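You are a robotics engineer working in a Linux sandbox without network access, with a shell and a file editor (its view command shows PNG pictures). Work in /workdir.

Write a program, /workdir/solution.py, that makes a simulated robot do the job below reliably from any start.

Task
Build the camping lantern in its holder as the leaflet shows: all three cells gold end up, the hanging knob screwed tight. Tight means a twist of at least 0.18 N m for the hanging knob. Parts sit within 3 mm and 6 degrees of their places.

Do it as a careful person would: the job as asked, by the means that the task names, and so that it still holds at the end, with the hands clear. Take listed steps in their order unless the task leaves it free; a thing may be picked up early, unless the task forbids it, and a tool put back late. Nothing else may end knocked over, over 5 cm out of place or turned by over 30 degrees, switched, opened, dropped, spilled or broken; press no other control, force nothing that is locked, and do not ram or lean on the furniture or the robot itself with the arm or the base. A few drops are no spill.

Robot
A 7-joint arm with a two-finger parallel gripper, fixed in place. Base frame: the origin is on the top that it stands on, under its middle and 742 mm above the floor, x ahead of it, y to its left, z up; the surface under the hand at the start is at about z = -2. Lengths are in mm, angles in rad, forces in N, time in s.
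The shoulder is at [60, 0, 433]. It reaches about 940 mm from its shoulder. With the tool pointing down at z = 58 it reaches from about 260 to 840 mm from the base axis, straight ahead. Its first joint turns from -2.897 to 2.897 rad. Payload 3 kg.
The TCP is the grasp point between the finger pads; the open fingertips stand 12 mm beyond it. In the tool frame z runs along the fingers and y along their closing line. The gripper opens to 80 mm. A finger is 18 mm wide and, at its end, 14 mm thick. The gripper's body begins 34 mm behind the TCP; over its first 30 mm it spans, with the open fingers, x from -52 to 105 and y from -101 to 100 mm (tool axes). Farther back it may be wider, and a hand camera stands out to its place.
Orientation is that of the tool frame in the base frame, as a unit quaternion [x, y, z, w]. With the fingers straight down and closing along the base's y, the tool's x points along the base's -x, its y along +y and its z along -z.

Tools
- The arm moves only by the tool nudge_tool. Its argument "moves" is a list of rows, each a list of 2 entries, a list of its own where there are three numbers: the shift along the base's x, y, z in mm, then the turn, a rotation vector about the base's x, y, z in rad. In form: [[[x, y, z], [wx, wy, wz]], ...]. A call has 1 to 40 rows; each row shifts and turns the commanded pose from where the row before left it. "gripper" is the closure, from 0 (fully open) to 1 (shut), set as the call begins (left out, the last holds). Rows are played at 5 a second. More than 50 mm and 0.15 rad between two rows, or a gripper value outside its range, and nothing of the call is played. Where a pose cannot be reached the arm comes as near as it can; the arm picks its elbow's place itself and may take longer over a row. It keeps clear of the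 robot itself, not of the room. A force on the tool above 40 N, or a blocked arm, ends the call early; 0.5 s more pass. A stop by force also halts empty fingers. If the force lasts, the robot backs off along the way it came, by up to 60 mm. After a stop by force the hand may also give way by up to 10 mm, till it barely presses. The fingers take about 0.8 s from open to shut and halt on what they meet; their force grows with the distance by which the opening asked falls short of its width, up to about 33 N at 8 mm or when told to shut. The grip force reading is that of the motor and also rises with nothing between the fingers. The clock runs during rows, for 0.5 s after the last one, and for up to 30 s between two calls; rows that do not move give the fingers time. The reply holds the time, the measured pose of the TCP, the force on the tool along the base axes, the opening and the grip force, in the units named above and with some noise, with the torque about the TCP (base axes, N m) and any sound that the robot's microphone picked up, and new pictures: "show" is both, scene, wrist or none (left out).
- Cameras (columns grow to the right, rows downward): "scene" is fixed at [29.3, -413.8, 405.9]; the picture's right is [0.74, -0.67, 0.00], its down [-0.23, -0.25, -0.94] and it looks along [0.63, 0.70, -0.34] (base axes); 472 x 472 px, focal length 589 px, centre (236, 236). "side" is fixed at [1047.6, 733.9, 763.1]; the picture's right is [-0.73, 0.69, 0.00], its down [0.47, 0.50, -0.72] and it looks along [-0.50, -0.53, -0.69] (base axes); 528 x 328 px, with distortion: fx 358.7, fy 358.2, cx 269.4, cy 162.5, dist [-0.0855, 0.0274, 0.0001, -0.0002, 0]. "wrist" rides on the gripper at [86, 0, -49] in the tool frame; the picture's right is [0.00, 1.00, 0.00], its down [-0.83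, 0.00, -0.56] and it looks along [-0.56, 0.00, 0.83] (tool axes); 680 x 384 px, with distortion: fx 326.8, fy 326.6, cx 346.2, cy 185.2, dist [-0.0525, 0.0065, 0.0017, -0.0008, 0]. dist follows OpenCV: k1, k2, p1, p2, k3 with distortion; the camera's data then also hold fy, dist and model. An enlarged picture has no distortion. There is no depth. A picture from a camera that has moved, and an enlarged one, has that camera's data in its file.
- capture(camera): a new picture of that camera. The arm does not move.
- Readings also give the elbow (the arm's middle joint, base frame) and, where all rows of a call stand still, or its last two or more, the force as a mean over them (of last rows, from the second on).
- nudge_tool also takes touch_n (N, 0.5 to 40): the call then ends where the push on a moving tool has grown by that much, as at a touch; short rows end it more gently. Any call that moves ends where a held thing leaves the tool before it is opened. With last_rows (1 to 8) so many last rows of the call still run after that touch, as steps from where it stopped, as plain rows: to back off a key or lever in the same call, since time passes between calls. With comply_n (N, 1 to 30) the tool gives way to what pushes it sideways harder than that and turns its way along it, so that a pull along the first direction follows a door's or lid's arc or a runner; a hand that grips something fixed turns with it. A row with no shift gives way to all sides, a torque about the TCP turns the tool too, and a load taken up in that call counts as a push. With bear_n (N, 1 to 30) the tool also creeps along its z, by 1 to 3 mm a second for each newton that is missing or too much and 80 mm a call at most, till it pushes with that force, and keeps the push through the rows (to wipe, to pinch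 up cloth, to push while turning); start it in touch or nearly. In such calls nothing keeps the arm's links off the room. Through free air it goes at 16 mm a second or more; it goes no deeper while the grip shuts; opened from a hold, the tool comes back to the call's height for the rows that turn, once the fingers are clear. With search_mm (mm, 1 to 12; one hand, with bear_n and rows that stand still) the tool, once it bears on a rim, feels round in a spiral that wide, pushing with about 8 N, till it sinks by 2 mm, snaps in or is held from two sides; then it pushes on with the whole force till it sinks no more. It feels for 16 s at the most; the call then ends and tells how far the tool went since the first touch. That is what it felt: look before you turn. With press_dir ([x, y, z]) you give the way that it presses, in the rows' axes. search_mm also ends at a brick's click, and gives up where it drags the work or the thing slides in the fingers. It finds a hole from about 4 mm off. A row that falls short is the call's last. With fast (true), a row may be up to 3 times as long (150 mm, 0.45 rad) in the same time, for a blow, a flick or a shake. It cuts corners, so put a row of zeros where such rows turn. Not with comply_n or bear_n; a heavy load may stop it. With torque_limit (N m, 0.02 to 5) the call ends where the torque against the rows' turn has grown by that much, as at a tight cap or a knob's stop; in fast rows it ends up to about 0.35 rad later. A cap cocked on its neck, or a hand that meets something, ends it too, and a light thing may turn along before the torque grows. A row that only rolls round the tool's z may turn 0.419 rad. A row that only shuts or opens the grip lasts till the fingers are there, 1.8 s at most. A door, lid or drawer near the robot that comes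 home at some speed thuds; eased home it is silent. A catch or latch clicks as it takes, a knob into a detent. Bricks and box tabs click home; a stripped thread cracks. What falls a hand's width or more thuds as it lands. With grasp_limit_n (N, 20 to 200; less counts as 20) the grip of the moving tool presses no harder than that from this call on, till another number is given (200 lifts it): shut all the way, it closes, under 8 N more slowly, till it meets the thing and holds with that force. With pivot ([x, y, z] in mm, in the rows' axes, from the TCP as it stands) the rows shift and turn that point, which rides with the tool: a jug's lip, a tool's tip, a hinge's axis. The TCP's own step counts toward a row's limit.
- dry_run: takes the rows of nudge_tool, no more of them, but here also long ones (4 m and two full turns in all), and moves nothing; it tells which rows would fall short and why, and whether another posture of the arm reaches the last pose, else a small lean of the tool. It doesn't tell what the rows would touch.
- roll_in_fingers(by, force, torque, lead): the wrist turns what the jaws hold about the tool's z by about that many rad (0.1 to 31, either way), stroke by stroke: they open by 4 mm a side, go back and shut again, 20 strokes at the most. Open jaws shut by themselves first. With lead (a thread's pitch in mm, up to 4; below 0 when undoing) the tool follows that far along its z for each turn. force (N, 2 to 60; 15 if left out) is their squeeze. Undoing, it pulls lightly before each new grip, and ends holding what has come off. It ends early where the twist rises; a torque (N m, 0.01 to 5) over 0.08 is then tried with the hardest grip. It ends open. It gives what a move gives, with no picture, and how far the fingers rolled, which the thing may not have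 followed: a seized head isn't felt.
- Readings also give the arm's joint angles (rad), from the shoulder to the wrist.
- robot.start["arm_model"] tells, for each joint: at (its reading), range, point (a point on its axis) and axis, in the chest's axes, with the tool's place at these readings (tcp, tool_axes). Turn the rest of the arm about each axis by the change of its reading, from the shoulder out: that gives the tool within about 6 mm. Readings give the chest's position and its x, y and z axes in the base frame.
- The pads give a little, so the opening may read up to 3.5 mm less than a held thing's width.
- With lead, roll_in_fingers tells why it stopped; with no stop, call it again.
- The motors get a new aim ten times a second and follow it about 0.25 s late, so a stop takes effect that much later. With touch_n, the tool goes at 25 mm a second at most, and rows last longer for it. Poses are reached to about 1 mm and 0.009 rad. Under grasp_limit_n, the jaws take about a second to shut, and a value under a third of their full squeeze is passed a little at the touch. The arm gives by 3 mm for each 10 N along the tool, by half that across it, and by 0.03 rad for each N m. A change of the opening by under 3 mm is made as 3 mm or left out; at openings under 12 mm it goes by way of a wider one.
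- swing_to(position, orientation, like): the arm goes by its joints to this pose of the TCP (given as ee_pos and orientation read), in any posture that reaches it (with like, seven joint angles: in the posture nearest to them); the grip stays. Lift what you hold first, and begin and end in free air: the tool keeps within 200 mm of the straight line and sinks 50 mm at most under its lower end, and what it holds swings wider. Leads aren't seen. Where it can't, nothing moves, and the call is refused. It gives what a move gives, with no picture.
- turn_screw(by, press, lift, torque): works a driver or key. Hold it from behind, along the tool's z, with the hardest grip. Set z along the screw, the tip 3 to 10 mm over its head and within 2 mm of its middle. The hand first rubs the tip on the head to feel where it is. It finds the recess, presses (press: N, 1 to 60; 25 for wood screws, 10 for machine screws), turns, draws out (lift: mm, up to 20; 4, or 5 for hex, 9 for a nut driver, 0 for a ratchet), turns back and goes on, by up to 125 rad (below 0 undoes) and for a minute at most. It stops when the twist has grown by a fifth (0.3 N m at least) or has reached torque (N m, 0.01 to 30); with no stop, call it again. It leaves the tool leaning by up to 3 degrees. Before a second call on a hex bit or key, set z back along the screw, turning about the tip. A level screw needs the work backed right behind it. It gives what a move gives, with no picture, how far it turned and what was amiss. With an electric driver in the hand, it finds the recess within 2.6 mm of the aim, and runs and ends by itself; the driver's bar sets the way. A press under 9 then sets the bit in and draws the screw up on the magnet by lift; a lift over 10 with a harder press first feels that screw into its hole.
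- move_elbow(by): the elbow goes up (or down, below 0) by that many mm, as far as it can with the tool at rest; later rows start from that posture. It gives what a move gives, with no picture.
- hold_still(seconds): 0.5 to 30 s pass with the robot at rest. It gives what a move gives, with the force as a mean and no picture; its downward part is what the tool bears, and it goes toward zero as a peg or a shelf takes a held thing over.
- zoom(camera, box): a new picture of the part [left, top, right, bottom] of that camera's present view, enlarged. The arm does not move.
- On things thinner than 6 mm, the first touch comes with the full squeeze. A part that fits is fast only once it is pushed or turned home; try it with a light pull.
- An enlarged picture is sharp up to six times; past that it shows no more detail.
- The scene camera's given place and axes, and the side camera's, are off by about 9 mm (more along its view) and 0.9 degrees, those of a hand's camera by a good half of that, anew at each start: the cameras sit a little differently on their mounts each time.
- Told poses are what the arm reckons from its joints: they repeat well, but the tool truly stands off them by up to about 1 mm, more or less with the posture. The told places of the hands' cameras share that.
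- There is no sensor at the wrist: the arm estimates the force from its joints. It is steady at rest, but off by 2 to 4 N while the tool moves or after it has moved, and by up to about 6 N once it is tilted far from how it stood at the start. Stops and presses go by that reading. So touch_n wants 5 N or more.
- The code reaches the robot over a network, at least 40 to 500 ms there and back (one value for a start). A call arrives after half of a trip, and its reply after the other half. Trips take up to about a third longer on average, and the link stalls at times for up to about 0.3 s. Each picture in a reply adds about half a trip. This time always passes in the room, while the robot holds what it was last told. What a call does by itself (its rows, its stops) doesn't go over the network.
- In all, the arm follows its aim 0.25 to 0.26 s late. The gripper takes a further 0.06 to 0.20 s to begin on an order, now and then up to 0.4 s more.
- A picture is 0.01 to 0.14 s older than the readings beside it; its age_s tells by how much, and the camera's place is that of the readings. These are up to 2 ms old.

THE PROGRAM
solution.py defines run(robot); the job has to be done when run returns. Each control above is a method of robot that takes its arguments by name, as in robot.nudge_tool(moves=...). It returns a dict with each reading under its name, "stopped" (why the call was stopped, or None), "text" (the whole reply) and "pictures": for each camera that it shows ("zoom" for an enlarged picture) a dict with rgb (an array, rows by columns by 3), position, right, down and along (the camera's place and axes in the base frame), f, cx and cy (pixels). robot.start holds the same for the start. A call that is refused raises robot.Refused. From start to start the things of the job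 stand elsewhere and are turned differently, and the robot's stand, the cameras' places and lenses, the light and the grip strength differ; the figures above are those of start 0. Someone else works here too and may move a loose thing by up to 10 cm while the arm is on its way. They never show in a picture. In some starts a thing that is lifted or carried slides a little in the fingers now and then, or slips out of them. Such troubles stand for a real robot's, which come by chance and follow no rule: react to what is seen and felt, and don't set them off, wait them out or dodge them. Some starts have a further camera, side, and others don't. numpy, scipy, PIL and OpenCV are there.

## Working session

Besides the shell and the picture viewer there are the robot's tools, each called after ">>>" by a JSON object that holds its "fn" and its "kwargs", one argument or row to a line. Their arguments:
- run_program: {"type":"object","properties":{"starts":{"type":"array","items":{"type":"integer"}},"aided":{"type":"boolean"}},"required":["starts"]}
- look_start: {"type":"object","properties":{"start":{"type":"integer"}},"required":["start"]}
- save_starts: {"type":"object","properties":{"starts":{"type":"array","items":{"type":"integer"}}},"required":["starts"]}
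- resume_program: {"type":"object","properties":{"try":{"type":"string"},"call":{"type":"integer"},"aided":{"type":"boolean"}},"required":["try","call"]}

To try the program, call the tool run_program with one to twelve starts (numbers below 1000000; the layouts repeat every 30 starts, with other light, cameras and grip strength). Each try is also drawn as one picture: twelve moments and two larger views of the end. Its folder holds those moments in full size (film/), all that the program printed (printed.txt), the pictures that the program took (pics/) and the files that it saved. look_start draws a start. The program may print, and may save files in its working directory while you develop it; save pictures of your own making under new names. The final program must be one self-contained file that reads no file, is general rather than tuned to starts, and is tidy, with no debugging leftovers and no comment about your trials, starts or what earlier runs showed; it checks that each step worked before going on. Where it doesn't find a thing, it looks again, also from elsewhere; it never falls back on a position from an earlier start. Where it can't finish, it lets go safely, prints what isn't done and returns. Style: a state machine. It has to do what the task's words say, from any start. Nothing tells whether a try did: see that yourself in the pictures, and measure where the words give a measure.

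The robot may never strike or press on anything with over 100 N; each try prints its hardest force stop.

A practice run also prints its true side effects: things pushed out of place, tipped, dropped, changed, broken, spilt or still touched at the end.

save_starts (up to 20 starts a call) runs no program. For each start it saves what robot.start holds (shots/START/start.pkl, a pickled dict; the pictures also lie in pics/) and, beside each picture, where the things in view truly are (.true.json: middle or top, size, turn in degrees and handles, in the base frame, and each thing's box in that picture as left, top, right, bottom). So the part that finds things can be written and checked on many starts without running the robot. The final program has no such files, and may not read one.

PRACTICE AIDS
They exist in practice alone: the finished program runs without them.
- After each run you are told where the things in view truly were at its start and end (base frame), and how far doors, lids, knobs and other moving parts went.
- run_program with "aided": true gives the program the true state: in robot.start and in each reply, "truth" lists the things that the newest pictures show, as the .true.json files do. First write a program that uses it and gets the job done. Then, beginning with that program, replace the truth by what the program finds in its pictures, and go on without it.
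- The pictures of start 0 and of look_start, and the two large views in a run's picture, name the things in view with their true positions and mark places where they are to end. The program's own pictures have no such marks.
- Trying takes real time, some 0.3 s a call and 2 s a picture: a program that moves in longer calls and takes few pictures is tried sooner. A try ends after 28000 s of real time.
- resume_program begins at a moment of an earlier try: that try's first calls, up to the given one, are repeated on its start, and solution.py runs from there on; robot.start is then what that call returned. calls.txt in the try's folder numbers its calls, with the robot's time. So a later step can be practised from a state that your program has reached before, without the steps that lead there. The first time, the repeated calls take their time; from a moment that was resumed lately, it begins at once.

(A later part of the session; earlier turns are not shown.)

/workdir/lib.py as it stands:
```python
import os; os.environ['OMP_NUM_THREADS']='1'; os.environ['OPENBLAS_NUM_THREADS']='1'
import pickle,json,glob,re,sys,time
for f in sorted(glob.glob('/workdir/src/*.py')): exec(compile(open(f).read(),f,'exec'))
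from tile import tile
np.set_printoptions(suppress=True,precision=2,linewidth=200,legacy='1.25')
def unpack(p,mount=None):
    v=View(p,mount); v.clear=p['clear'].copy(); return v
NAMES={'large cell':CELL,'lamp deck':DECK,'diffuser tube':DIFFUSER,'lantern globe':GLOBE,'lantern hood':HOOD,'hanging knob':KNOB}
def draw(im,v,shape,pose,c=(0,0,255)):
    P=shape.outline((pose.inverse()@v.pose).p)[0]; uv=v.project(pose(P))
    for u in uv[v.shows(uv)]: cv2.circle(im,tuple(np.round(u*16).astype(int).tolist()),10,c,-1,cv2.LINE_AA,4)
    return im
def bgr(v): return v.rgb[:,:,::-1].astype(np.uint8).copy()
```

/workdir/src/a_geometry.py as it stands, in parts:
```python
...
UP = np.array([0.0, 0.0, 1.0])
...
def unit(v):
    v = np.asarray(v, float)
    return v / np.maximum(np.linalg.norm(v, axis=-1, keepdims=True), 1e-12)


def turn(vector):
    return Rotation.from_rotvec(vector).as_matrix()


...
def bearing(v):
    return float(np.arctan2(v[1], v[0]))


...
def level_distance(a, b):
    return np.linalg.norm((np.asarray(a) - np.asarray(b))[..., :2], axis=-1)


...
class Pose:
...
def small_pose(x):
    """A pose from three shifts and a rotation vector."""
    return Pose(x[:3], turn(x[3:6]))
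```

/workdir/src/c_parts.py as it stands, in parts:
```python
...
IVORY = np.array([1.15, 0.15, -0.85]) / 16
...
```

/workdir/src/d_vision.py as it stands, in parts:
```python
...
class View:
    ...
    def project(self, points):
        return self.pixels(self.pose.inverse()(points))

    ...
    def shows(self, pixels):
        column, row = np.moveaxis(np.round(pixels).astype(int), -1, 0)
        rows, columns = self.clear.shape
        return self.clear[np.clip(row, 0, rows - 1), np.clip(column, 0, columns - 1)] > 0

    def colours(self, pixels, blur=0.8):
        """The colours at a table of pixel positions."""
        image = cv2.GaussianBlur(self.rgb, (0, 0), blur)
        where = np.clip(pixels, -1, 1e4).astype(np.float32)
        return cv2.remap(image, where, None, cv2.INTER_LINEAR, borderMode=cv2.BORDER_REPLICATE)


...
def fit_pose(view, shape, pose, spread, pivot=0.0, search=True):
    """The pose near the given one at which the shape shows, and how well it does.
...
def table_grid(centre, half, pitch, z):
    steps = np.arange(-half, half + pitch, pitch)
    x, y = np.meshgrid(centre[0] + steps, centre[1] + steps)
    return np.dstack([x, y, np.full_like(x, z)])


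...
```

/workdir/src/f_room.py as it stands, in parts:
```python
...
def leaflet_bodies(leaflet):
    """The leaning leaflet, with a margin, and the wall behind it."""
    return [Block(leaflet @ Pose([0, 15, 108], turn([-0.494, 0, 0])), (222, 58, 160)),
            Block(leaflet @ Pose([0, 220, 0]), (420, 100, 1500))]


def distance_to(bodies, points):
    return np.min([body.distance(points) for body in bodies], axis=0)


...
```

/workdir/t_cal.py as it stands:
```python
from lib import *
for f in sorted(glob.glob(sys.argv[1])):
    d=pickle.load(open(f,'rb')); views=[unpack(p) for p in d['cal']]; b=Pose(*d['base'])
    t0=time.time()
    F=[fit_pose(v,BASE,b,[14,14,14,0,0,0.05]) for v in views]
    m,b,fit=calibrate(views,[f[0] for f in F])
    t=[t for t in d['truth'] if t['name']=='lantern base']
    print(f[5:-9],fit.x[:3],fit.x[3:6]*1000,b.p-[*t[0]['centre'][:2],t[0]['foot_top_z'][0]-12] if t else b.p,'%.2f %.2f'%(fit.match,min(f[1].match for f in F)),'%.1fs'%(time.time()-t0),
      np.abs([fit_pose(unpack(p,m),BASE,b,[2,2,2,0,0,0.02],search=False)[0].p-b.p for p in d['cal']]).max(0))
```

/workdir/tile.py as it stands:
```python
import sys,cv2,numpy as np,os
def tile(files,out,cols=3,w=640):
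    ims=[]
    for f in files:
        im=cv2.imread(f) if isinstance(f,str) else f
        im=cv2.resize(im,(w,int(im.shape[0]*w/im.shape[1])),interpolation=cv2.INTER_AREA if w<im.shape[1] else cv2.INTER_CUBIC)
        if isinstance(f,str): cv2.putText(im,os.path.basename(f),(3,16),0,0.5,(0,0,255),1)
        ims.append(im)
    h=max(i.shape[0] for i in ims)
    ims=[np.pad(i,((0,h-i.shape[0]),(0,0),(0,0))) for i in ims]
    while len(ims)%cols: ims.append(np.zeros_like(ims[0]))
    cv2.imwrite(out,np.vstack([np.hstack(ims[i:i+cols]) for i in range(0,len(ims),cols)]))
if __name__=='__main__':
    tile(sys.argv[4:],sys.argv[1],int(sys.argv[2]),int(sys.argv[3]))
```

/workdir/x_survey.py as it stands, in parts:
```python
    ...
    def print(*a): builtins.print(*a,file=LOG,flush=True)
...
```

>>> {"fn": "run_program", "kwargs": {
  "starts": [1,2,3,4,6,7,10,12,14,21,22,26],
  "aided": true
}}

```text
start 1: the program ran to its end; ended at 43 s after 36 calls; force stops 0; side effects: none; picture: runs/008_start1/film.png
truly, at the start (base frame, mm): large cell middle [632.0, 253.0, 21.0], turned -58.0 degrees; large cell middle [622.0, 53.0, 21.0], turned -33.0 degrees; large cell middle [675.0, 43.0, 21.0], turned -165.0 degrees; lamp deck middle [820.0, 171.0, 41.0], turned 81.0 degrees; diffuser tube middle [552.0, 48.0, 30.0], turned -33.0 degrees; lantern globe middle [495.0, 266.0, 31.0], turned -128.0 degrees; lantern hood middle [230.0, 268.0, 6.0], turned -18.0 degrees; hanging knob middle [382.0, 235.0, 13.0], turned -47.0 degrees; lantern base middle [529.0, 135.0, 90.0], turned 179.0 degrees; lantern leaflet middle [467.0, -156.0, 129.0], turned 169.0 degrees
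truly, at the end (base frame, mm): large cell middle [632.0, 253.0, 21.0], turned -58.0 degrees; large cell middle [622.0, 53.0, 21.0], turned -33.0 degrees; large cell middle [675.0, 43.0, 21.0], turned -165.0 degrees; lamp deck middle [820.0, 171.0, 41.0], turned 81.0 degrees; diffuser tube middle [552.0, 48.0, 30.0], turned -33.0 degrees; lantern globe middle [495.0, 266.0, 31.0], turned -128.0 degrees; lantern hood middle [230.0, 268.0, 6.0], turned -18.0 degrees; hanging knob middle [382.0, 235.0, 13.0], turned -47.0 degrees; lantern leaflet middle [467.0, -156.0, 129.0], turned 169.0 degrees; lantern base middle [529.0, 135.0, 90.0], turned 179.0 degrees

start 2: the program ran to its end; ended at 53 s after 35 calls; force stops 0; side effects: none; picture: runs/008_start2/film.png
truly, at the start (base frame, mm): large cell middle [196.0, 682.0, 21.0], turned 105.0 degrees; large cell middle [339.0, 747.0, 21.0], turned 67.0 degrees; large cell middle [248.0, 652.0, 21.0], turned -103.0 degrees; lamp deck middle [161.0, 835.0, 41.0], turned 91.0 degrees; diffuser tube middle [127.0, 698.0, 29.0], turned 27.0 degrees; lantern globe middle [245.0, 457.0, 31.0], turned 172.0 degrees; lantern hood middle [73.0, 366.0, 6.0], turned -154.0 degrees; hanging knob middle [-32.0, 509.0, 13.0], turned -145.0 degrees; lantern base middle [116.0, 537.0, 89.0], turned -130.0 degrees; lantern leaflet middle [420.0, 406.0, 128.0], turned -128.0 degrees
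truly, at the end (base frame, mm): large cell middle [196.0, 682.0, 21.0], turned 105.0 degrees; large cell middle [339.0, 747.0, 21.0], turned 67.0 degrees; large cell middle [248.0, 652.0, 21.0], turned -103.0 degrees; lamp deck middle [161.0, 835.0, 41.0], turned 91.0 degrees; diffuser tube middle [127.0, 698.0, 29.0], turned 27.0 degrees; lantern globe middle [245.0, 457.0, 31.0], turned 172.0 degrees; lantern hood middle [73.0, 366.0, 6.0], turned -154.0 degrees; hanging knob middle [-32.0, 509.0, 13.0], turned -145.0 degrees; lantern base middle [116.0, 537.0, 89.0], turned -130.0 degrees

start 3: the program ran to its end; ended at 44 s after 34 calls; force stops 0; side effects: none; picture: runs/008_start3/film.png
truly, at the start (base frame, mm): large cell middle [213.0, 532.0, 25.0], turned -5.0 degrees; large cell middle [123.0, 324.0, 25.0], turned 30.0 degrees; large cell middle [28.0, 431.0, 25.0], turned -59.0 degrees; lamp deck middle [-150.0, 330.0, 45.0], turned 175.0 degrees; diffuser tube middle [243.0, 641.0, 33.0], turned -21.0 degrees; lantern globe middle [3.0, 333.0, 35.0], turned 148.0 degrees; lantern hood middle [-17.0, 705.0, 10.0], turned -160.0 degrees; hanging knob middle [218.0, 796.0, 17.0], turned -14.0 degrees; lantern base middle [74.0, 545.0, 93.0], turned 88.0 degrees; lantern leaflet middle [-198.0, 631.0, 132.0], turned 87.0 degrees
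truly, at the end (base frame, mm): large cell middle [213.0, 532.0, 25.0], turned -5.0 degrees; large cell middle [123.0, 324.0, 25.0], turned 30.0 degrees; large cell middle [28.0, 431.0, 25.0], turned -59.0 degrees; lamp deck middle [-150.0, 330.0, 45.0], turned 175.0 degrees; diffuser tube middle [243.0, 641.0, 33.0], turned -21.0 degrees; lantern globe middle [3.0, 333.0, 35.0], turned 148.0 degrees; lantern hood middle [-17.0, 705.0, 10.0], turned -160.0 degrees; hanging knob middle [218.0, 796.0, 17.0], turned -14.0 degrees; lantern base middle [74.0, 545.0, 93.0], turned 88.0 degrees

start 4: the program ran to its end; ended at 54 s after 35 calls; force stops 0; side effects: none; picture: runs/008_start4/film.png
truly, at the start (base frame, mm): large cell middle [452.0, 15.0, 21.0], turned -114.0 degrees; large cell middle [358.0, 24.0, 21.0], turned -145.0 degrees; large cell middle [333.0, 216.0, 21.0], turned -24.0 degrees; lamp deck middle [228.0, 178.0, 41.0], turned 71.0 degrees; diffuser tube middle [340.0, 330.0, 29.0], turned 123.0 degrees; lantern globe middle [652.0, 195.0, 31.0], turned -125.0 degrees; lantern hood middle [849.0, 217.0, 6.0], turned 91.0 degrees; hanging knob middle [584.0, 57.0, 13.0], turned -128.0 degrees; lantern base middle [506.0, 192.0, 89.0], turned -2.0 degrees
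truly, at the end (base frame, mm): large cell middle [452.0, 15.0, 21.0], turned -114.0 degrees; large cell middle [358.0, 24.0, 21.0], turned -145.0 degrees; large cell middle [333.0, 216.0, 21.0], turned -24.0 degrees; lamp deck middle [228.0, 178.0, 41.0], turned 71.0 degrees; diffuser tube middle [340.0, 330.0, 29.0], turned 123.0 degrees; lantern globe middle [652.0, 195.0, 31.0], turned -125.0 degrees; lantern hood middle [849.0, 217.0, 6.0], turned 91.0 degrees; hanging knob middle [584.0, 57.0, 13.0], turned -128.0 degrees; lantern base middle [506.0, 192.0, 89.0], turned -2.0 degrees

start 6: the program ran to its end; ended at 44 s after 35 calls; force stops 0; side effects: none; picture: runs/008_start6/film.png
truly, at the start (base frame, mm): large cell middle [601.0, 166.0, 21.0], turned -54.0 degrees; large cell middle [250.0, -1.0, 21.0], turned 79.0 degrees; large cell middle [369.0, 245.0, 21.0], turned 131.0 degrees; lamp deck middle [546.0, 69.0, 41.0], turned 7.0 degrees; diffuser tube middle [397.0, 334.0, 30.0], turned 7.0 degrees; lantern globe middle [630.0, 363.0, 31.0], turned -48.0 degrees; lantern hood middle [681.0, 481.0, 6.0], turned 53.0 degrees; hanging knob middle [537.0, 425.0, 13.0], turned 136.0 degrees; lantern leaflet middle [236.0, 453.0, 129.0], turned 52.0 degrees; lantern base middle [484.0, 291.0, 90.0], turned 50.0 degrees
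truly, at the end (base frame, mm): large cell middle [601.0, 166.0, 21.0], turned -54.0 degrees; large cell middle [250.0, -1.0, 21.0], turned 79.0 degrees; large cell middle [369.0, 245.0, 21.0], turned 131.0 degrees; lamp deck middle [546.0, 69.0, 41.0], turned 7.0 degrees; diffuser tube middle [397.0, 334.0, 30.0], turned 7.0 degrees; lantern globe middle [630.0, 363.0, 31.0], turned -48.0 degrees; lantern hood middle [681.0, 481.0, 6.0], turned 53.0 degrees; hanging knob middle [537.0, 425.0, 13.0], turned 136.0 degrees; lantern leaflet middle [236.0, 453.0, 129.0], turned 52.0 degrees; lantern base middle [484.0, 291.0, 90.0], turned 50.0 degrees

start 7: the program ran to its end; ended at 46 s after 34 calls; force stops 0; side effects: none; picture: runs/008_start7/film.png
truly, at the start (base frame, mm): large cell middle [291.0, 423.0, 21.0], turned 90.0 degrees; large cell middle [-11.0, 305.0, 21.0], turned -92.0 degrees; large cell middle [69.0, 435.0, 21.0], turned 107.0 degrees; lamp deck middle [-108.0, 414.0, 41.0], turned -82.0 degrees; diffuser tube middle [376.0, 629.0, 29.0], turned -158.0 degrees; lantern globe middle [281.0, 619.0, 31.0], turned -162.0 degrees; lantern hood middle [163.0, 667.0, 6.0], turned -170.0 degrees; hanging knob middle [376.0, 539.0, 13.0], turned -164.0 degrees; lantern base middle [198.0, 515.0, 89.0], turned 41.0 degrees
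truly, at the end (base frame, mm): large cell middle [291.0, 423.0, 21.0], turned 90.0 degrees; large cell middle [-11.0, 305.0, 21.0], turned -92.0 degrees; large cell middle [69.0, 435.0, 21.0], turned 107.0 degrees; lamp deck middle [-108.0, 414.0, 41.0], turned -82.0 degrees; diffuser tube middle [376.0, 629.0, 29.0], turned -158.0 degrees; lantern globe middle [281.0, 619.0, 31.0], turned -162.0 degrees; lantern hood middle [163.0, 667.0, 6.0], turned -170.0 degrees; hanging knob middle [376.0, 539.0, 13.0], turned -164.0 degrees; lantern base middle [198.0, 515.0, 89.0], turned 41.0 degrees

start 10: the program ran to its end; ended at 49 s after 35 calls; force stops 0; side effects: none; picture: runs/008_start10/film.png
truly, at the start (base frame, mm): large cell middle [560.0, 193.0, 23.0], turned -12.0 degrees; large cell middle [155.0, 192.0, 23.0], turned 41.0 degrees; large cell middle [491.0, 394.0, 23.0], turned -29.0 degrees; lamp deck middle [269.0, 191.0, 43.0], turned 153.0 degrees; diffuser tube middle [691.0, 126.0, 32.0], turned -89.0 degrees; lantern globe middle [477.0, 151.0, 33.0], turned 132.0 degrees; lantern hood middle [593.0, 514.0, 8.0], turned -44.0 degrees; hanging knob middle [721.0, 322.0, 15.0], turned -177.0 degrees; lantern base middle [466.0, 276.0, 92.0], turned 41.0 degrees; lantern leaflet middle [319.0, 566.0, 131.0], turned 33.0 degrees
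truly, at the end (base frame, mm): large cell middle [560.0, 193.0, 23.0], turned -12.0 degrees; large cell middle [155.0, 192.0, 23.0], turned 41.0 degrees; large cell middle [491.0, 394.0, 23.0], turned -29.0 degrees; lamp deck middle [269.0, 191.0, 43.0], turned 153.0 degrees; diffuser tube middle [691.0, 126.0, 32.0], turned -89.0 degrees; lantern globe middle [477.0, 151.0, 33.0], turned 132.0 degrees; lantern hood middle [593.0, 514.0, 8.0], turned -44.0 degrees; hanging knob middle [721.0, 322.0, 15.0], turned -177.0 degrees; lantern base middle [466.0, 276.0, 92.0], turned 41.0 degrees

start 12: the program ran to its end; ended at 49 s after 35 calls; force stops 0; side effects: none; picture: runs/008_start12/film.png
truly, at the start (base frame, mm): large cell middle [442.0, 27.0, 17.0], turned -162.0 degrees; large cell middle [394.0, 274.0, 17.0], turned -31.0 degrees; large cell middle [417.0, 127.0, 17.0], turned -21.0 degrees; lamp deck middle [318.0, 274.0, 37.0], turned 91.0 degrees; diffuser tube middle [811.0, -68.0, 25.0], turned 112.0 degrees; lantern globe middle [683.0, 245.0, 27.0], turned -92.0 degrees; lantern hood middle [866.0, 141.0, 2.0], turned -34.0 degrees; hanging knob middle [815.0, 20.0, 9.0], turned -29.0 degrees; lantern base middle [570.0, 130.0, 85.0], turned -4.0 degrees
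truly, at the end (base frame, mm): large cell middle [442.0, 27.0, 17.0], turned -162.0 degrees; large cell middle [394.0, 274.0, 17.0], turned -31.0 degrees; large cell middle [417.0, 127.0, 17.0], turned -21.0 degrees; lamp deck middle [318.0, 274.0, 37.0], turned 91.0 degrees; diffuser tube middle [811.0, -68.0, 25.0], turned 112.0 degrees; lantern globe middle [683.0, 245.0, 27.0], turned -92.0 degrees; lantern hood middle [866.0, 141.0, 2.0], turned -34.0 degrees; hanging knob middle [815.0, 20.0, 9.0], turned -29.0 degrees; lantern base middle [570.0, 130.0, 85.0], turned -4.0 degrees

start 14: the program ran to its end; ended at 46 s after 35 calls; force stops 0; side effects: none; picture: runs/008_start14/film.png
truly, at the start (base frame, mm): large cell middle [415.0, 598.0, 23.0], turned 61.0 degrees; large cell middle [539.0, 685.0, 23.0], turned 164.0 degrees; large cell middle [496.0, 444.0, 23.0], turned 177.0 degrees; lamp deck middle [590.0, 574.0, 43.0], turned -3.0 degrees; diffuser tube middle [363.0, 687.0, 31.0], turned -32.0 degrees; lantern globe middle [153.0, 435.0, 33.0], turned -159.0 degrees; lantern hood middle [217.0, 296.0, 8.0], turned -23.0 degrees; hanging knob middle [62.0, 528.0, 15.0], turned 29.0 degrees; lantern leaflet middle [600.0, 277.0, 130.0], turned -148.0 degrees
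truly, at the end (base frame, mm): large cell middle [415.0, 598.0, 23.0], turned 61.0 degrees; large cell middle [539.0, 685.0, 23.0], turned 164.0 degrees; large cell middle [496.0, 444.0, 23.0], turned 177.0 degrees; lamp deck middle [590.0, 574.0, 43.0], turned -3.0 degrees; diffuser tube middle [363.0, 687.0, 31.0], turned -32.0 degrees; lantern globe middle [153.0, 435.0, 33.0], turned -159.0 degrees; lantern hood middle [217.0, 296.0, 8.0], turned -23.0 degrees; hanging knob middle [62.0, 528.0, 15.0], turned 29.0 degrees; lantern base middle [338.0, 494.0, 91.0], turned -140.0 degrees

start 21: the program ran to its end; ended at 57 s after 36 calls; force stops 0; side effects: none; picture: runs/008_start21/film.png
truly, at the start (base frame, mm): large cell middle [393.0, 149.0, 22.0], turned 69.0 degrees; large cell middle [215.0, 46.0, 22.0], turned 25.0 degrees; large cell middle [376.0, 287.0, 22.0], turned 176.0 degrees; lamp deck middle [251.0, 201.0, 42.0], turned 169.0 degrees; diffuser tube middle [622.0, 263.0, 30.0], turned -2.0 degrees; lantern globe middle [738.0, 265.0, 32.0], turned 96.0 degrees; lantern hood middle [691.0, 160.0, 7.0], turned -99.0 degrees; hanging knob middle [663.0, -52.0, 14.0], turned 23.0 degrees; lantern leaflet middle [490.0, 497.0, 130.0], turned 2.0 degrees; lantern base middle [514.0, 163.0, 90.0], turned -4.0 degrees
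truly, at the end (base frame, mm): large cell middle [393.0, 149.0, 22.0], turned 69.0 degrees; large cell middle [215.0, 46.0, 22.0], turned 25.0 degrees; large cell middle [376.0, 287.0, 22.0], turned 176.0 degrees; lamp deck middle [251.0, 201.0, 42.0], turned 169.0 degrees; diffuser tube middle [622.0, 263.0, 30.0], turned -2.0 degrees; lantern globe middle [738.0, 265.0, 32.0], turned 96.0 degrees; lantern hood middle [691.0, 160.0, 7.0], turned -99.0 degrees; hanging knob middle [663.0, -52.0, 14.0], turned 23.0 degrees; lantern base middle [514.0, 163.0, 90.0], turned -4.0 degrees

start 22: the program ran to its end; ended at 48 s after 34 calls; force stops 0; side effects: none; picture: runs/008_start22/film.png
truly, at the start (base frame, mm): large cell middle [296.0, -569.0, 21.0], turned 175.0 degrees; large cell middle [342.0, -761.0, 21.0], turned -164.0 degrees; large cell middle [94.0, -349.0, 21.0], turned -178.0 degrees; lamp deck middle [20.0, -785.0, 41.0], turned -14.0 degrees; diffuser tube middle [357.0, -326.0, 29.0], turned 168.0 degrees; lantern globe middle [163.0, -365.0, 31.0], turned 147.0 degrees; lantern hood middle [159.0, -205.0, 6.0], turned 75.0 degrees; hanging knob middle [240.0, -348.0, 13.0], turned 0.0 degrees; lantern base middle [172.0, -502.0, 89.0], turned 88.0 degrees; lantern leaflet middle [-80.0, -440.0, 128.0], turned 77.0 degrees
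truly, at the end (base frame, mm): large cell middle [296.0, -569.0, 21.0], turned 175.0 degrees; large cell middle [342.0, -761.0, 21.0], turned -164.0 degrees; large cell middle [94.0, -349.0, 21.0], turned -178.0 degrees; lamp deck middle [20.0, -785.0, 41.0], turned -14.0 degrees; diffuser tube middle [357.0, -326.0, 29.0], turned 168.0 degrees; lantern globe middle [163.0, -365.0, 31.0], turned 147.0 degrees; lantern hood middle [159.0, -205.0, 6.0], turned 75.0 degrees; hanging knob middle [240.0, -348.0, 13.0], turned 0.0 degrees; lantern leaflet middle [-80.0, -440.0, 128.0], turned 77.0 degrees; lantern base middle [172.0, -502.0, 89.0], turned 88.0 degrees

start 26: the program ran to its end; ended at 45 s after 35 calls; force stops 0; side effects: none; picture: runs/008_start26/film.png
truly, at the start (base frame, mm): large cell middle [496.0, 61.0, 21.0], turned -57.0 degrees; large cell middle [413.0, 342.0, 21.0], turned 126.0 degrees; large cell middle [476.0, 319.0, 21.0], turned 1.0 degrees; lamp deck middle [187.0, 138.0, 41.0], turned -133.0 degrees; diffuser tube middle [685.0, 267.0, 29.0], turned 125.0 degrees; lantern globe middle [684.0, 346.0, 31.0], turned -143.0 degrees; lantern hood middle [663.0, 79.0, 6.0], turned 78.0 degrees; hanging knob middle [799.0, 129.0, 13.0], turned 73.0 degrees; lantern base middle [546.0, 222.0, 89.0], turned 6.0 degrees
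truly, at the end (base frame, mm): large cell middle [496.0, 61.0, 21.0], turned -57.0 degrees; large cell middle [413.0, 342.0, 21.0], turned 126.0 degrees; large cell middle [476.0, 319.0, 21.0], turned 1.0 degrees; lamp deck middle [187.0, 138.0, 41.0], turned -133.0 degrees; diffuser tube middle [685.0, 267.0, 29.0], turned 125.0 degrees; lantern globe middle [684.0, 346.0, 31.0], turned -143.0 degrees; lantern hood middle [663.0, 79.0, 6.0], turned 78.0 degrees; hanging knob middle [799.0, 129.0, 13.0], turned 73.0 degrees; lantern base middle [546.0, 222.0, 89.0], turned 6.0 degrees
```

```bash
cd /workdir && python3 t_cal.py 'runs/008*/data.pkl'; python3 - <<'E'
from lib import *
ims=[]
for s in ('007_start11','008_start2','008_start7','008_start21'):
    d=pickle.load(open(f'runs/{s}/data.pkl','rb'))
    for p in d['wide']:
        v=unpack(p,small_pose(d['mount'])); im=bgr(v)
        cv2.drawContours(im,cv2.findContours(v.clear,cv2.RETR_LIST,cv2.CHAIN_APPROX_NONE)[0],-1,(255,0,255),1)
        P=np.array([[-60,212,100],[160,212,100],[160,-212,100],[-60,-212,100.]])
        cv2.polylines(im,[np.round(v.project(P)).astype(np.int32)],False,(0,0,255),1,cv2.LINE_AA)
        ims.append(im)
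tile(ims,'/tmp/a.png',3,560)
E
```

```text
008_start1 [-1.26 -6.36  7.3 ] [-5.06  9.68 -7.65] [-0.58  0.5   0.1 ] 0.99 0.98 0.3s [0.38 0.08 0.53]
008_start10 [-3.46 -0.43 -1.22] [-10.62   2.05  -6.84] [-0.21 -0.47  0.58] 0.98 0.97 0.3s [0.13 0.13 0.48]
008_start12 [ 3.89 -0.16 -0.02] [ -2.12 -11.32  -0.8 ] [ 0.83  0.32 -0.52] 0.98 0.96 0.3s [0.92 0.43 1.81]
008_start14 [ 4.51 -4.6   6.33] [-1.89 -6.82 -5.89] [338.16 493.27  -2.34] 0.99 0.97 0.3s [0.14 0.12 0.26]
008_start2 [-2.82 -0.08  8.2 ] [-9.7   2.94  7.4 ] [-0.78 -1.19 -0.17] 0.99 0.97 0.3s [0.34 0.25 0.82]
008_start21 [-0.94  0.59 -3.27] [-0.96 -0.67 -4.15] [0.58 0.56 0.51] 0.99 0.96 0.3s [0.71 0.41 1.42]
008_start22 [-4.16 -0.59  3.03] [10.91  1.78 -1.27] [ 0.94 -0.64 -0.03] 0.99 0.97 0.3s [0.18 0.2  0.41]
008_start26 [-2.17  1.73  5.07] [-8.88  1.31  0.63] [-0.1   0.28 -0.75] 0.92 0.96 0.3s [0.4  0.54 1.39]
008_start3 [-4.06 -2.61 -5.18] [  0.09 -15.03  -6.41] [-0.04 -0.09 -0.09] 0.98 0.96 0.3s [0.27 0.25 0.78]
008_start4 [-4.06 -1.28 -3.24] [ 2.21  6.32 -2.78] [ 0.45 -0.11  0.14] 0.99 0.96 0.3s [0.66 0.62 1.34]
008_start6 [-3.18 -4.35 -1.49] [13.96  2.18 -7.87] [-0.52  0.04 -0.19] 0.99 0.98 0.3s [0.4  0.12 0.5 ]
008_start7 [ 1.61 -1.15 -0.44] [-0.64  0.53  5.56] [ 0.23 -0.08 -0.36] 0.98 0.95 0.3s [0.13 0.27 2.04]
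```

View /tmp/a.png

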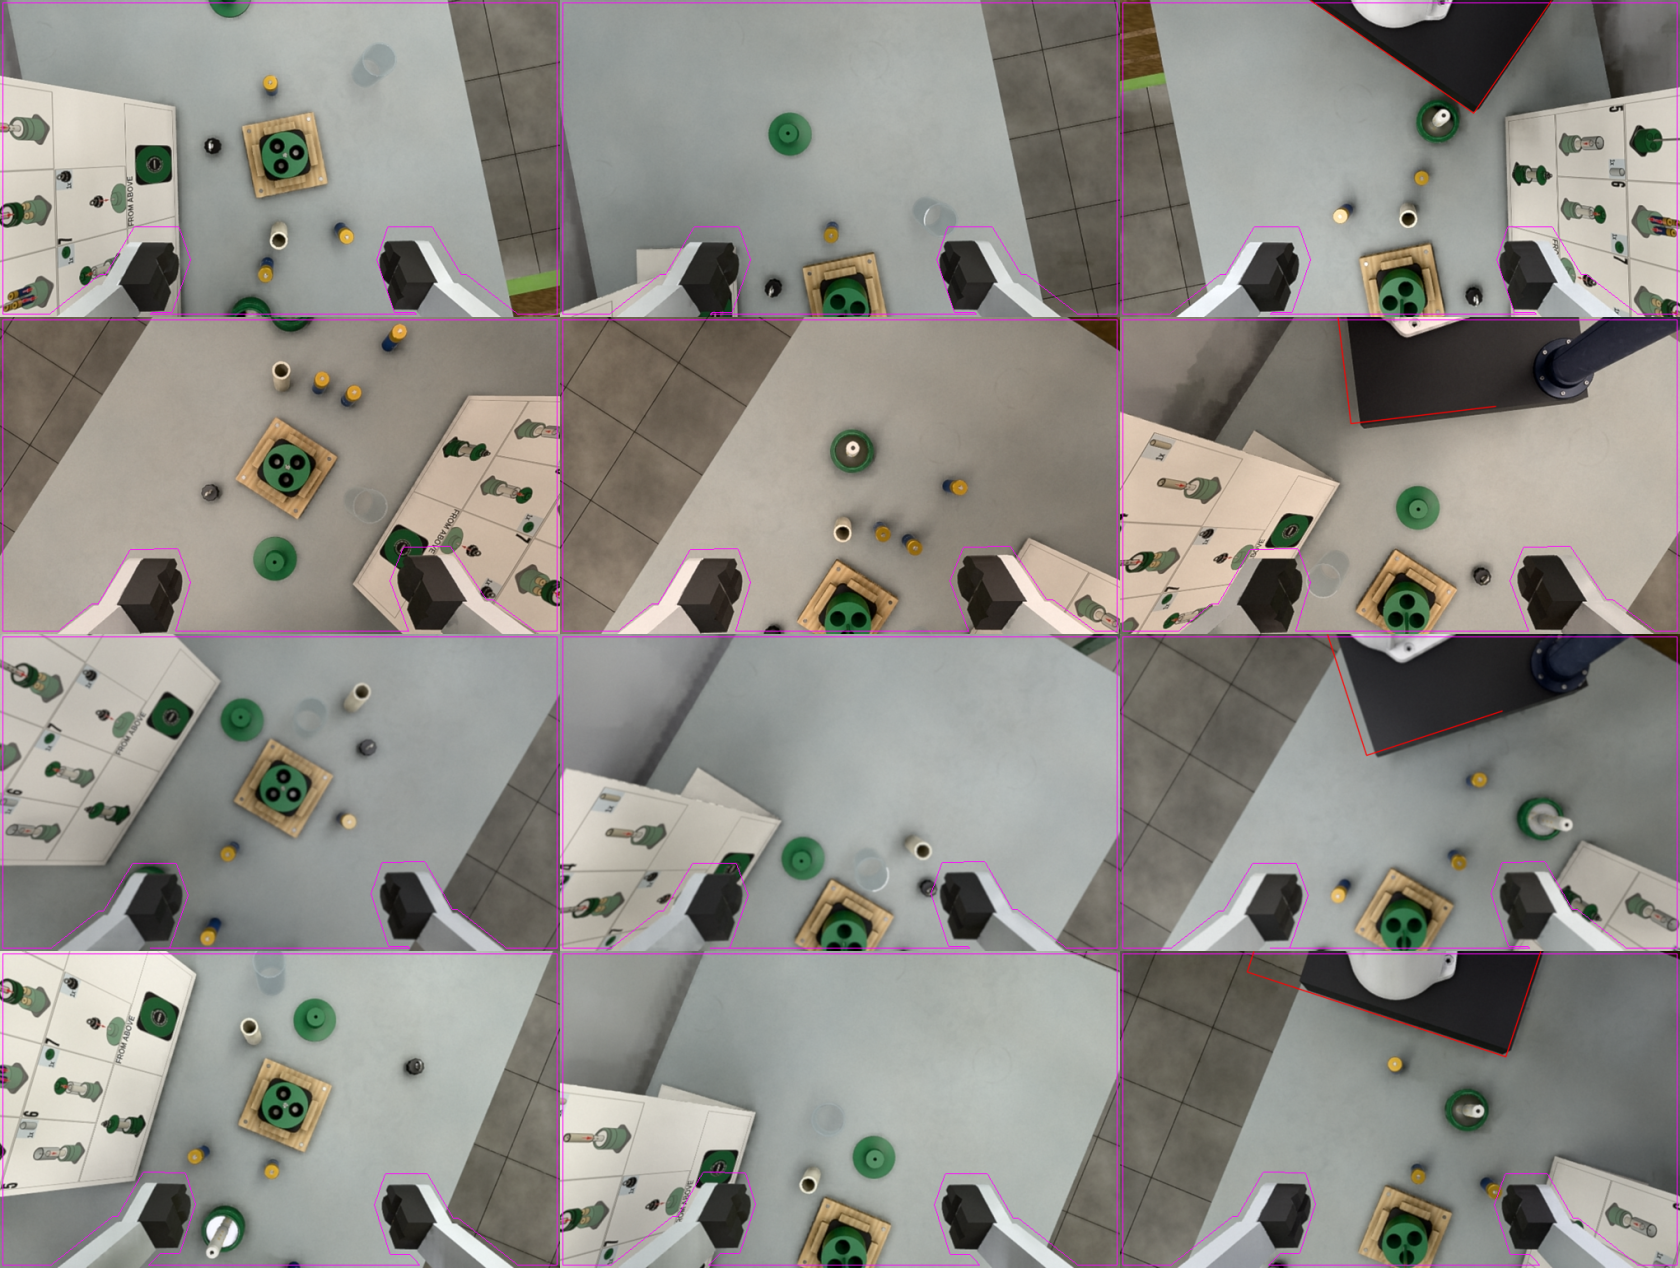

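```bash
cd /workdir
cat > src/e_detect.py <<'E'
def spot_parts(view, kind, table, count=3):
    """The places in the view where the rims of that kind of part fit best, best first."""
    pitch = 2.0
    eye = view.pose.p
    middle = eye + view.pose.axis * min((eye[2] - table) / max(-view.pose.axis[2], 0.1), 700)
    rims = [edge for edge in kind.edges if isinstance(edge, Rim) and edge.radius > 10.5]
    score = 0.0
    for rim in rims:
        grid = table_grid(middle, min(1.1 * (eye[2] - table), 560), pitch, table)
        pixels = view.project(grid + rim.z * UP)
        level = cv2.GaussianBlur(view.colours(pixels) @ rim.key, (0, 0), 0.8)
        fall = -4 * np.dstack(np.gradient(level)[::-1])
        fall /= 0.4 + np.linalg.norm(fall, axis=2, keepdims=True)
        counts = view.shows(pixels) & (rim.side * (((eye - grid)[..., :2] * unit(fall)).sum(axis=2)
                                                   - rim.radius) >= 0)
        around = table_grid([0, 0], pitch * (rim.radius // pitch + 3), pitch, 0)
        ring = np.exp(-((np.linalg.norm(around, axis=2) - rim.radius) / pitch) ** 2)
        for axis in (0, 1):
            kernel = ring * unit(around)[..., axis] / ring.sum()
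            score = score + cv2.filter2D(fall[..., axis] * counts, -1, kernel)
    score /= sum(0.5 if rim.side else 1.0 for rim in rims)
    peaks = (score == ndimage.maximum_filter(score, int(2 * kind.radius / pitch))) & (score > 0.15)
    order = np.argsort(-score[peaks])
    return grid[peaks][order], score[peaks][order]


LEAFLET_CORNERS = np.array([[-210, 45, 265], [-210, -96, 3], [210, -96, 3], [210, 45, 265.0]])


def spot_leaflet(views, base):
    """The pose of the leaflet, from its foot and side edges, or None. It faces the holder."""
    steps = np.linspace(0.03, 0.97, 24)[:, None]
    corners = zip(LEAFLET_CORNERS, LEAFLET_CORNERS[1:])
    edge = np.vstack([a + steps * (b - a) for a, b in corners])
    inward = np.repeat([[1, 0, 0], unit(LEAFLET_CORNERS[0] - LEAFLET_CORNERS[1]), [-1, 0, 0]], 24, axis=0)
    levels = [cv2.GaussianBlur(view.rgb @ IVORY, (0, 0), 1.0) for view in views]

    def support(tries, width):
        R = turn(tries[:, 2:] * UP).transpose(0, 2, 1)
        total = np.zeros((len(tries), len(edge)))
        for view, level in zip(views, levels):
            pixels = [view.project((edge + side * width * inward + tries[:, None] * [1, 1, 0]) @ R + base)
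                      for side in (1, -1)]
            inner, outer = (cv2.remap(level, np.clip(p, -1, 1e4).astype(np.float32), None, cv2.INTER_LINEAR)
                            for p in pixels)
            total += (np.clip(inner - outer, 0, 1) - 0.45) * view.shows(pixels[0]) * view.shows(pixels[1])
        return np.clip(total, -0.45, 0.55).mean(axis=1)

    pitch = np.array([30, 20, 0.1])
    ranges = np.arange(-8, 9), np.arange(9, 27), np.arange(63)
    tries = np.stack(np.meshgrid(*ranges), axis=-1).reshape(-1, 3) * pitch
    nearby = np.stack(np.meshgrid(*[np.arange(-2, 3)] * 3), axis=-1).reshape(-1, 3)
    for width in (22, 10, 5, 4):
        score = support(tries, width)
        best = tries[np.argsort(-score)[:12]]
        pitch = pitch / 2.5
        tries = (best[:, None] + nearby * pitch).reshape(-1, 3)
    if score.max() < 0.15:
        return None
    return Pose(base, turn(best[0, 2] * UP)) @ Pose(best[0] * [1, 1, 0]), score.max()


E
cat > t_det.py <<'E'
from lib import *
def unproj(v,u,z):
    d=v.pose.R@np.r_[(np.array(u)-v.centre)/v.f,1]; return v.pose.p+d*(z-v.pose.p[2])/d[2]
def things(s):
    th={}
    for f in glob.glob(f'shots/{s%30}/pics/*.true.json'):
        for t in json.load(open(f))['things']: th[(t['name'],tuple(t['centre']))]=t
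    return list(th.values())
k=680/560
for s,us in((21,[(181,34),(385,98)]),(2,[(442,51),(241,103),(466,72)]),(7,[(440,30),(256,116)])):
    d=pickle.load(open(f'runs/008_start{s}/data.pkl','rb')); v=unpack(d['wide'][2],small_pose(d['mount'])); print([unproj(v,np.array(u)*k,100) for u in us])
for f in sorted(glob.glob('runs/008*/data.pkl')):
    s=int(re.search(r'start(\d+)',f)[1]); d=pickle.load(open(f,'rb')); V=[unpack(p,small_pose(d['mount'])) for p in d['wide']]; b=d['base'][0]; T=things(s)
    t0=time.time(); L,sc=spot_leaflet(V,b); tl=[t for t in T if t['name']=='lantern leaflet']
    print('==',s,'leaflet %.2f'%sc,(L.p[:2]-tl[0]['centre'][:2],round(np.degrees(bearing(L.R[:,0]))-tl[0]['yaw'],1)) if tl else L.p,'%.1fs'%(time.time()-t0),end=' ')
    for name,kind in NAMES.items():
        tp=np.array([t['centre'] for t in T if t['name']==name]); best=np.zeros(len(tp)); bm=np.zeros(len(tp)); false=0; fm=0
        for v in V:
            P,S=spot_parts(v,kind,b[2])
            ok=(distance_to(leaflet_bodies(L)[:1],P+10*UP)>0)&(level_distance(P,b)>75)
            for p,sc in list(zip(P[ok],S[ok]))[:5]:
                e=level_distance(tp,p); pose,fit=fit_pose(v,kind,Pose(p),[5,5,0,0,0,0])
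                if e.min()<6: best[e.argmin()]=max(best[e.argmin()],sc); bm[e.argmin()]=max(bm[e.argmin()],fit.match)
                else: false=max(false,sc); fm=max(fm,fit.match*(fit.seen>0.8))
        print('| %s %.2f/%.2f m%.2f/%.2f'%(kind.name[-4:],best.min(),false,bm.min(),fm),end=' ')
    print('%.1fs'%(time.time()-t0))
E
python3 t_det.py
```

```text
[array([ 153.03, -125.41,  100.  ]), array([148.76, 207.98, 100.  ])]
[array([-166.31,  167.27,  100.  ]), array([143.84, 209.22, 100.  ]), array([-198.94,  202.89,  100.  ])]
[array([-166.49,  171.19,  100.  ]), array([143.85, 209.39, 100.  ])]
== 1 leaflet 0.48 (array([-2.16,  2.38]), 0.6) 0.7s | cell 0.68/0.37 m0.78/0.26 | deck 0.82/0.84 m1.00/0.54 | tube 0.73/0.39 m0.99/0.52 | lobe 0.40/0.40 m0.93/0.37 | hood 0.83/0.83 m1.00/0.86 | knob 0.68/0.74 m1.00/0.85 4.8s
== 10 leaflet 0.46 (array([1.5 , 3.67]), 0.1) 0.7s | cell 0.63/0.30 m0.82/0.29 | deck 0.79/0.86 m1.00/0.75 | tube 0.76/0.44 m0.86/0.49 | lobe 0.48/0.51 m0.93/0.49 | hood 0.85/0.80 m1.00/0.81 | knob 0.70/0.79 m1.00/0.86 4.8s
== 12 leaflet 0.50 [665.4  419.56  -8.52] 0.7s | cell 0.69/0.33 m0.75/0.35 | deck 0.62/0.85 m0.91/0.87 | tube 0.64/0.42 m0.80/0.54 | lobe 0.47/0.50 m1.00/0.37 | hood 0.85/0.69 m1.00/0.77 | knob 0.72/0.76 m1.00/0.91 4.8s
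== 14 leaflet 0.44 (array([ 1.94, -0.32]), 0.5) 0.7s | cell 0.63/0.33 m0.77/0.26 | deck 0.66/0.84 m0.97/0.88 | tube 0.80/0.54 m1.00/0.52 | lobe 0.49/0.57 m0.95/0.57 | hood 0.85/0.71 m1.00/0.86 | knob 0.81/0.77 m0.98/0.84 4.7s
== 2 leaflet 0.44 (array([-1.94, -1.08]), -0.3) 0.7s | cell 0.71/0.32 m0.77/0.40 | deck 0.81/0.85 m1.00/0.75 | tube 0.84/0.51 m1.00/0.42 | lobe 0.43/0.58 m1.00/0.50 | hood 0.84/0.80 m1.00/0.87 | knob 0.74/0.76 m1.00/0.89 4.6s
== 21 leaflet 0.44 (array([-2.29,  2.15]), 0.7) 0.7s | cell 0.57/0.30 m0.57/0.33 | deck 0.74/0.85 m1.00/0.68 | tube 0.88/0.42 m1.00/0.54 | lobe 0.00/0.64 m0.00/0.62 | hood 0.84/0.80 m1.00/0.82 | knob 0.00/0.79 m0.00/1.00 4.6s
== 22 leaflet 0.50 (array([ 1.75, -0.01]), -0.7) 0.7s | cell 0.62/0.32 m0.79/0.30 | deck 0.61/0.85 m0.99/0.80 | tube 0.67/0.40 m0.89/0.55 | lobe 0.49/0.45 m0.99/0.46 | hood 0.85/0.72 m1.00/0.66 | knob 0.71/0.74 m1.00/0.85 4.6s
== 26 leaflet 0.47 [619.83 554.77  -4.75] 0.7s | cell 0.71/0.33 m0.81/0.36 | deck 0.72/0.86 m1.00/0.63 | tube 0.79/0.42 m0.96/0.55 | lobe 0.49/0.56 m1.00/0.55 | hood 0.86/0.80 m1.00/0.88 | knob 0.80/0.78 m0.97/0.81 4.9s
== 3 leaflet 0.52 (array([-0.44, -2.22]), -0.9) 0.7s | cell 0.66/0.30 m0.71/0.28 | deck 0.56/0.83 m0.93/0.62 | tube 0.75/0.52 m0.92/0.49 | lobe 0.54/0.48 m1.00/0.57 | hood 0.83/0.70 m1.00/0.77 | knob 0.82/0.81 m1.00/0.80 5.0s
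== 4 leaflet 0.47 [479.91 504.75  -3.86] 0.7s | cell 0.72/0.30 m0.79/0.33 | deck 0.76/0.84 m1.00/0.75 | tube 0.84/0.39 m1.00/0.54 | lobe 0.45/0.45 m1.00/0.58 | hood 0.83/0.78 m1.00/0.80 | knob 0.78/0.75 m1.00/0.88 5.0s
== 6 leaflet 0.50 (array([-2.44,  1.76]), 0.1) 0.7s | cell 0.70/0.34 m0.74/0.40 | deck 0.57/0.83 m1.00/0.83 | tube 0.86/0.49 m1.00/0.49 | lobe 0.42/0.39 m0.98/0.43 | hood 0.83/0.67 m1.00/0.72 | knob 0.83/0.77 m1.00/0.97 4.9s
== 7 leaflet 0.42 [-75.72 690.09  -4.36] 0.7s | cell 0.66/0.30 m0.75/0.27 | deck 0.56/0.82 m0.90/0.55 | tube 0.78/0.43 m1.00/0.38 | lobe 0.38/0.52 m0.90/0.49 | hood 0.82/0.69 m1.00/0.68 | knob 0.67/0.84 m0.86/1.00 4.9s
```

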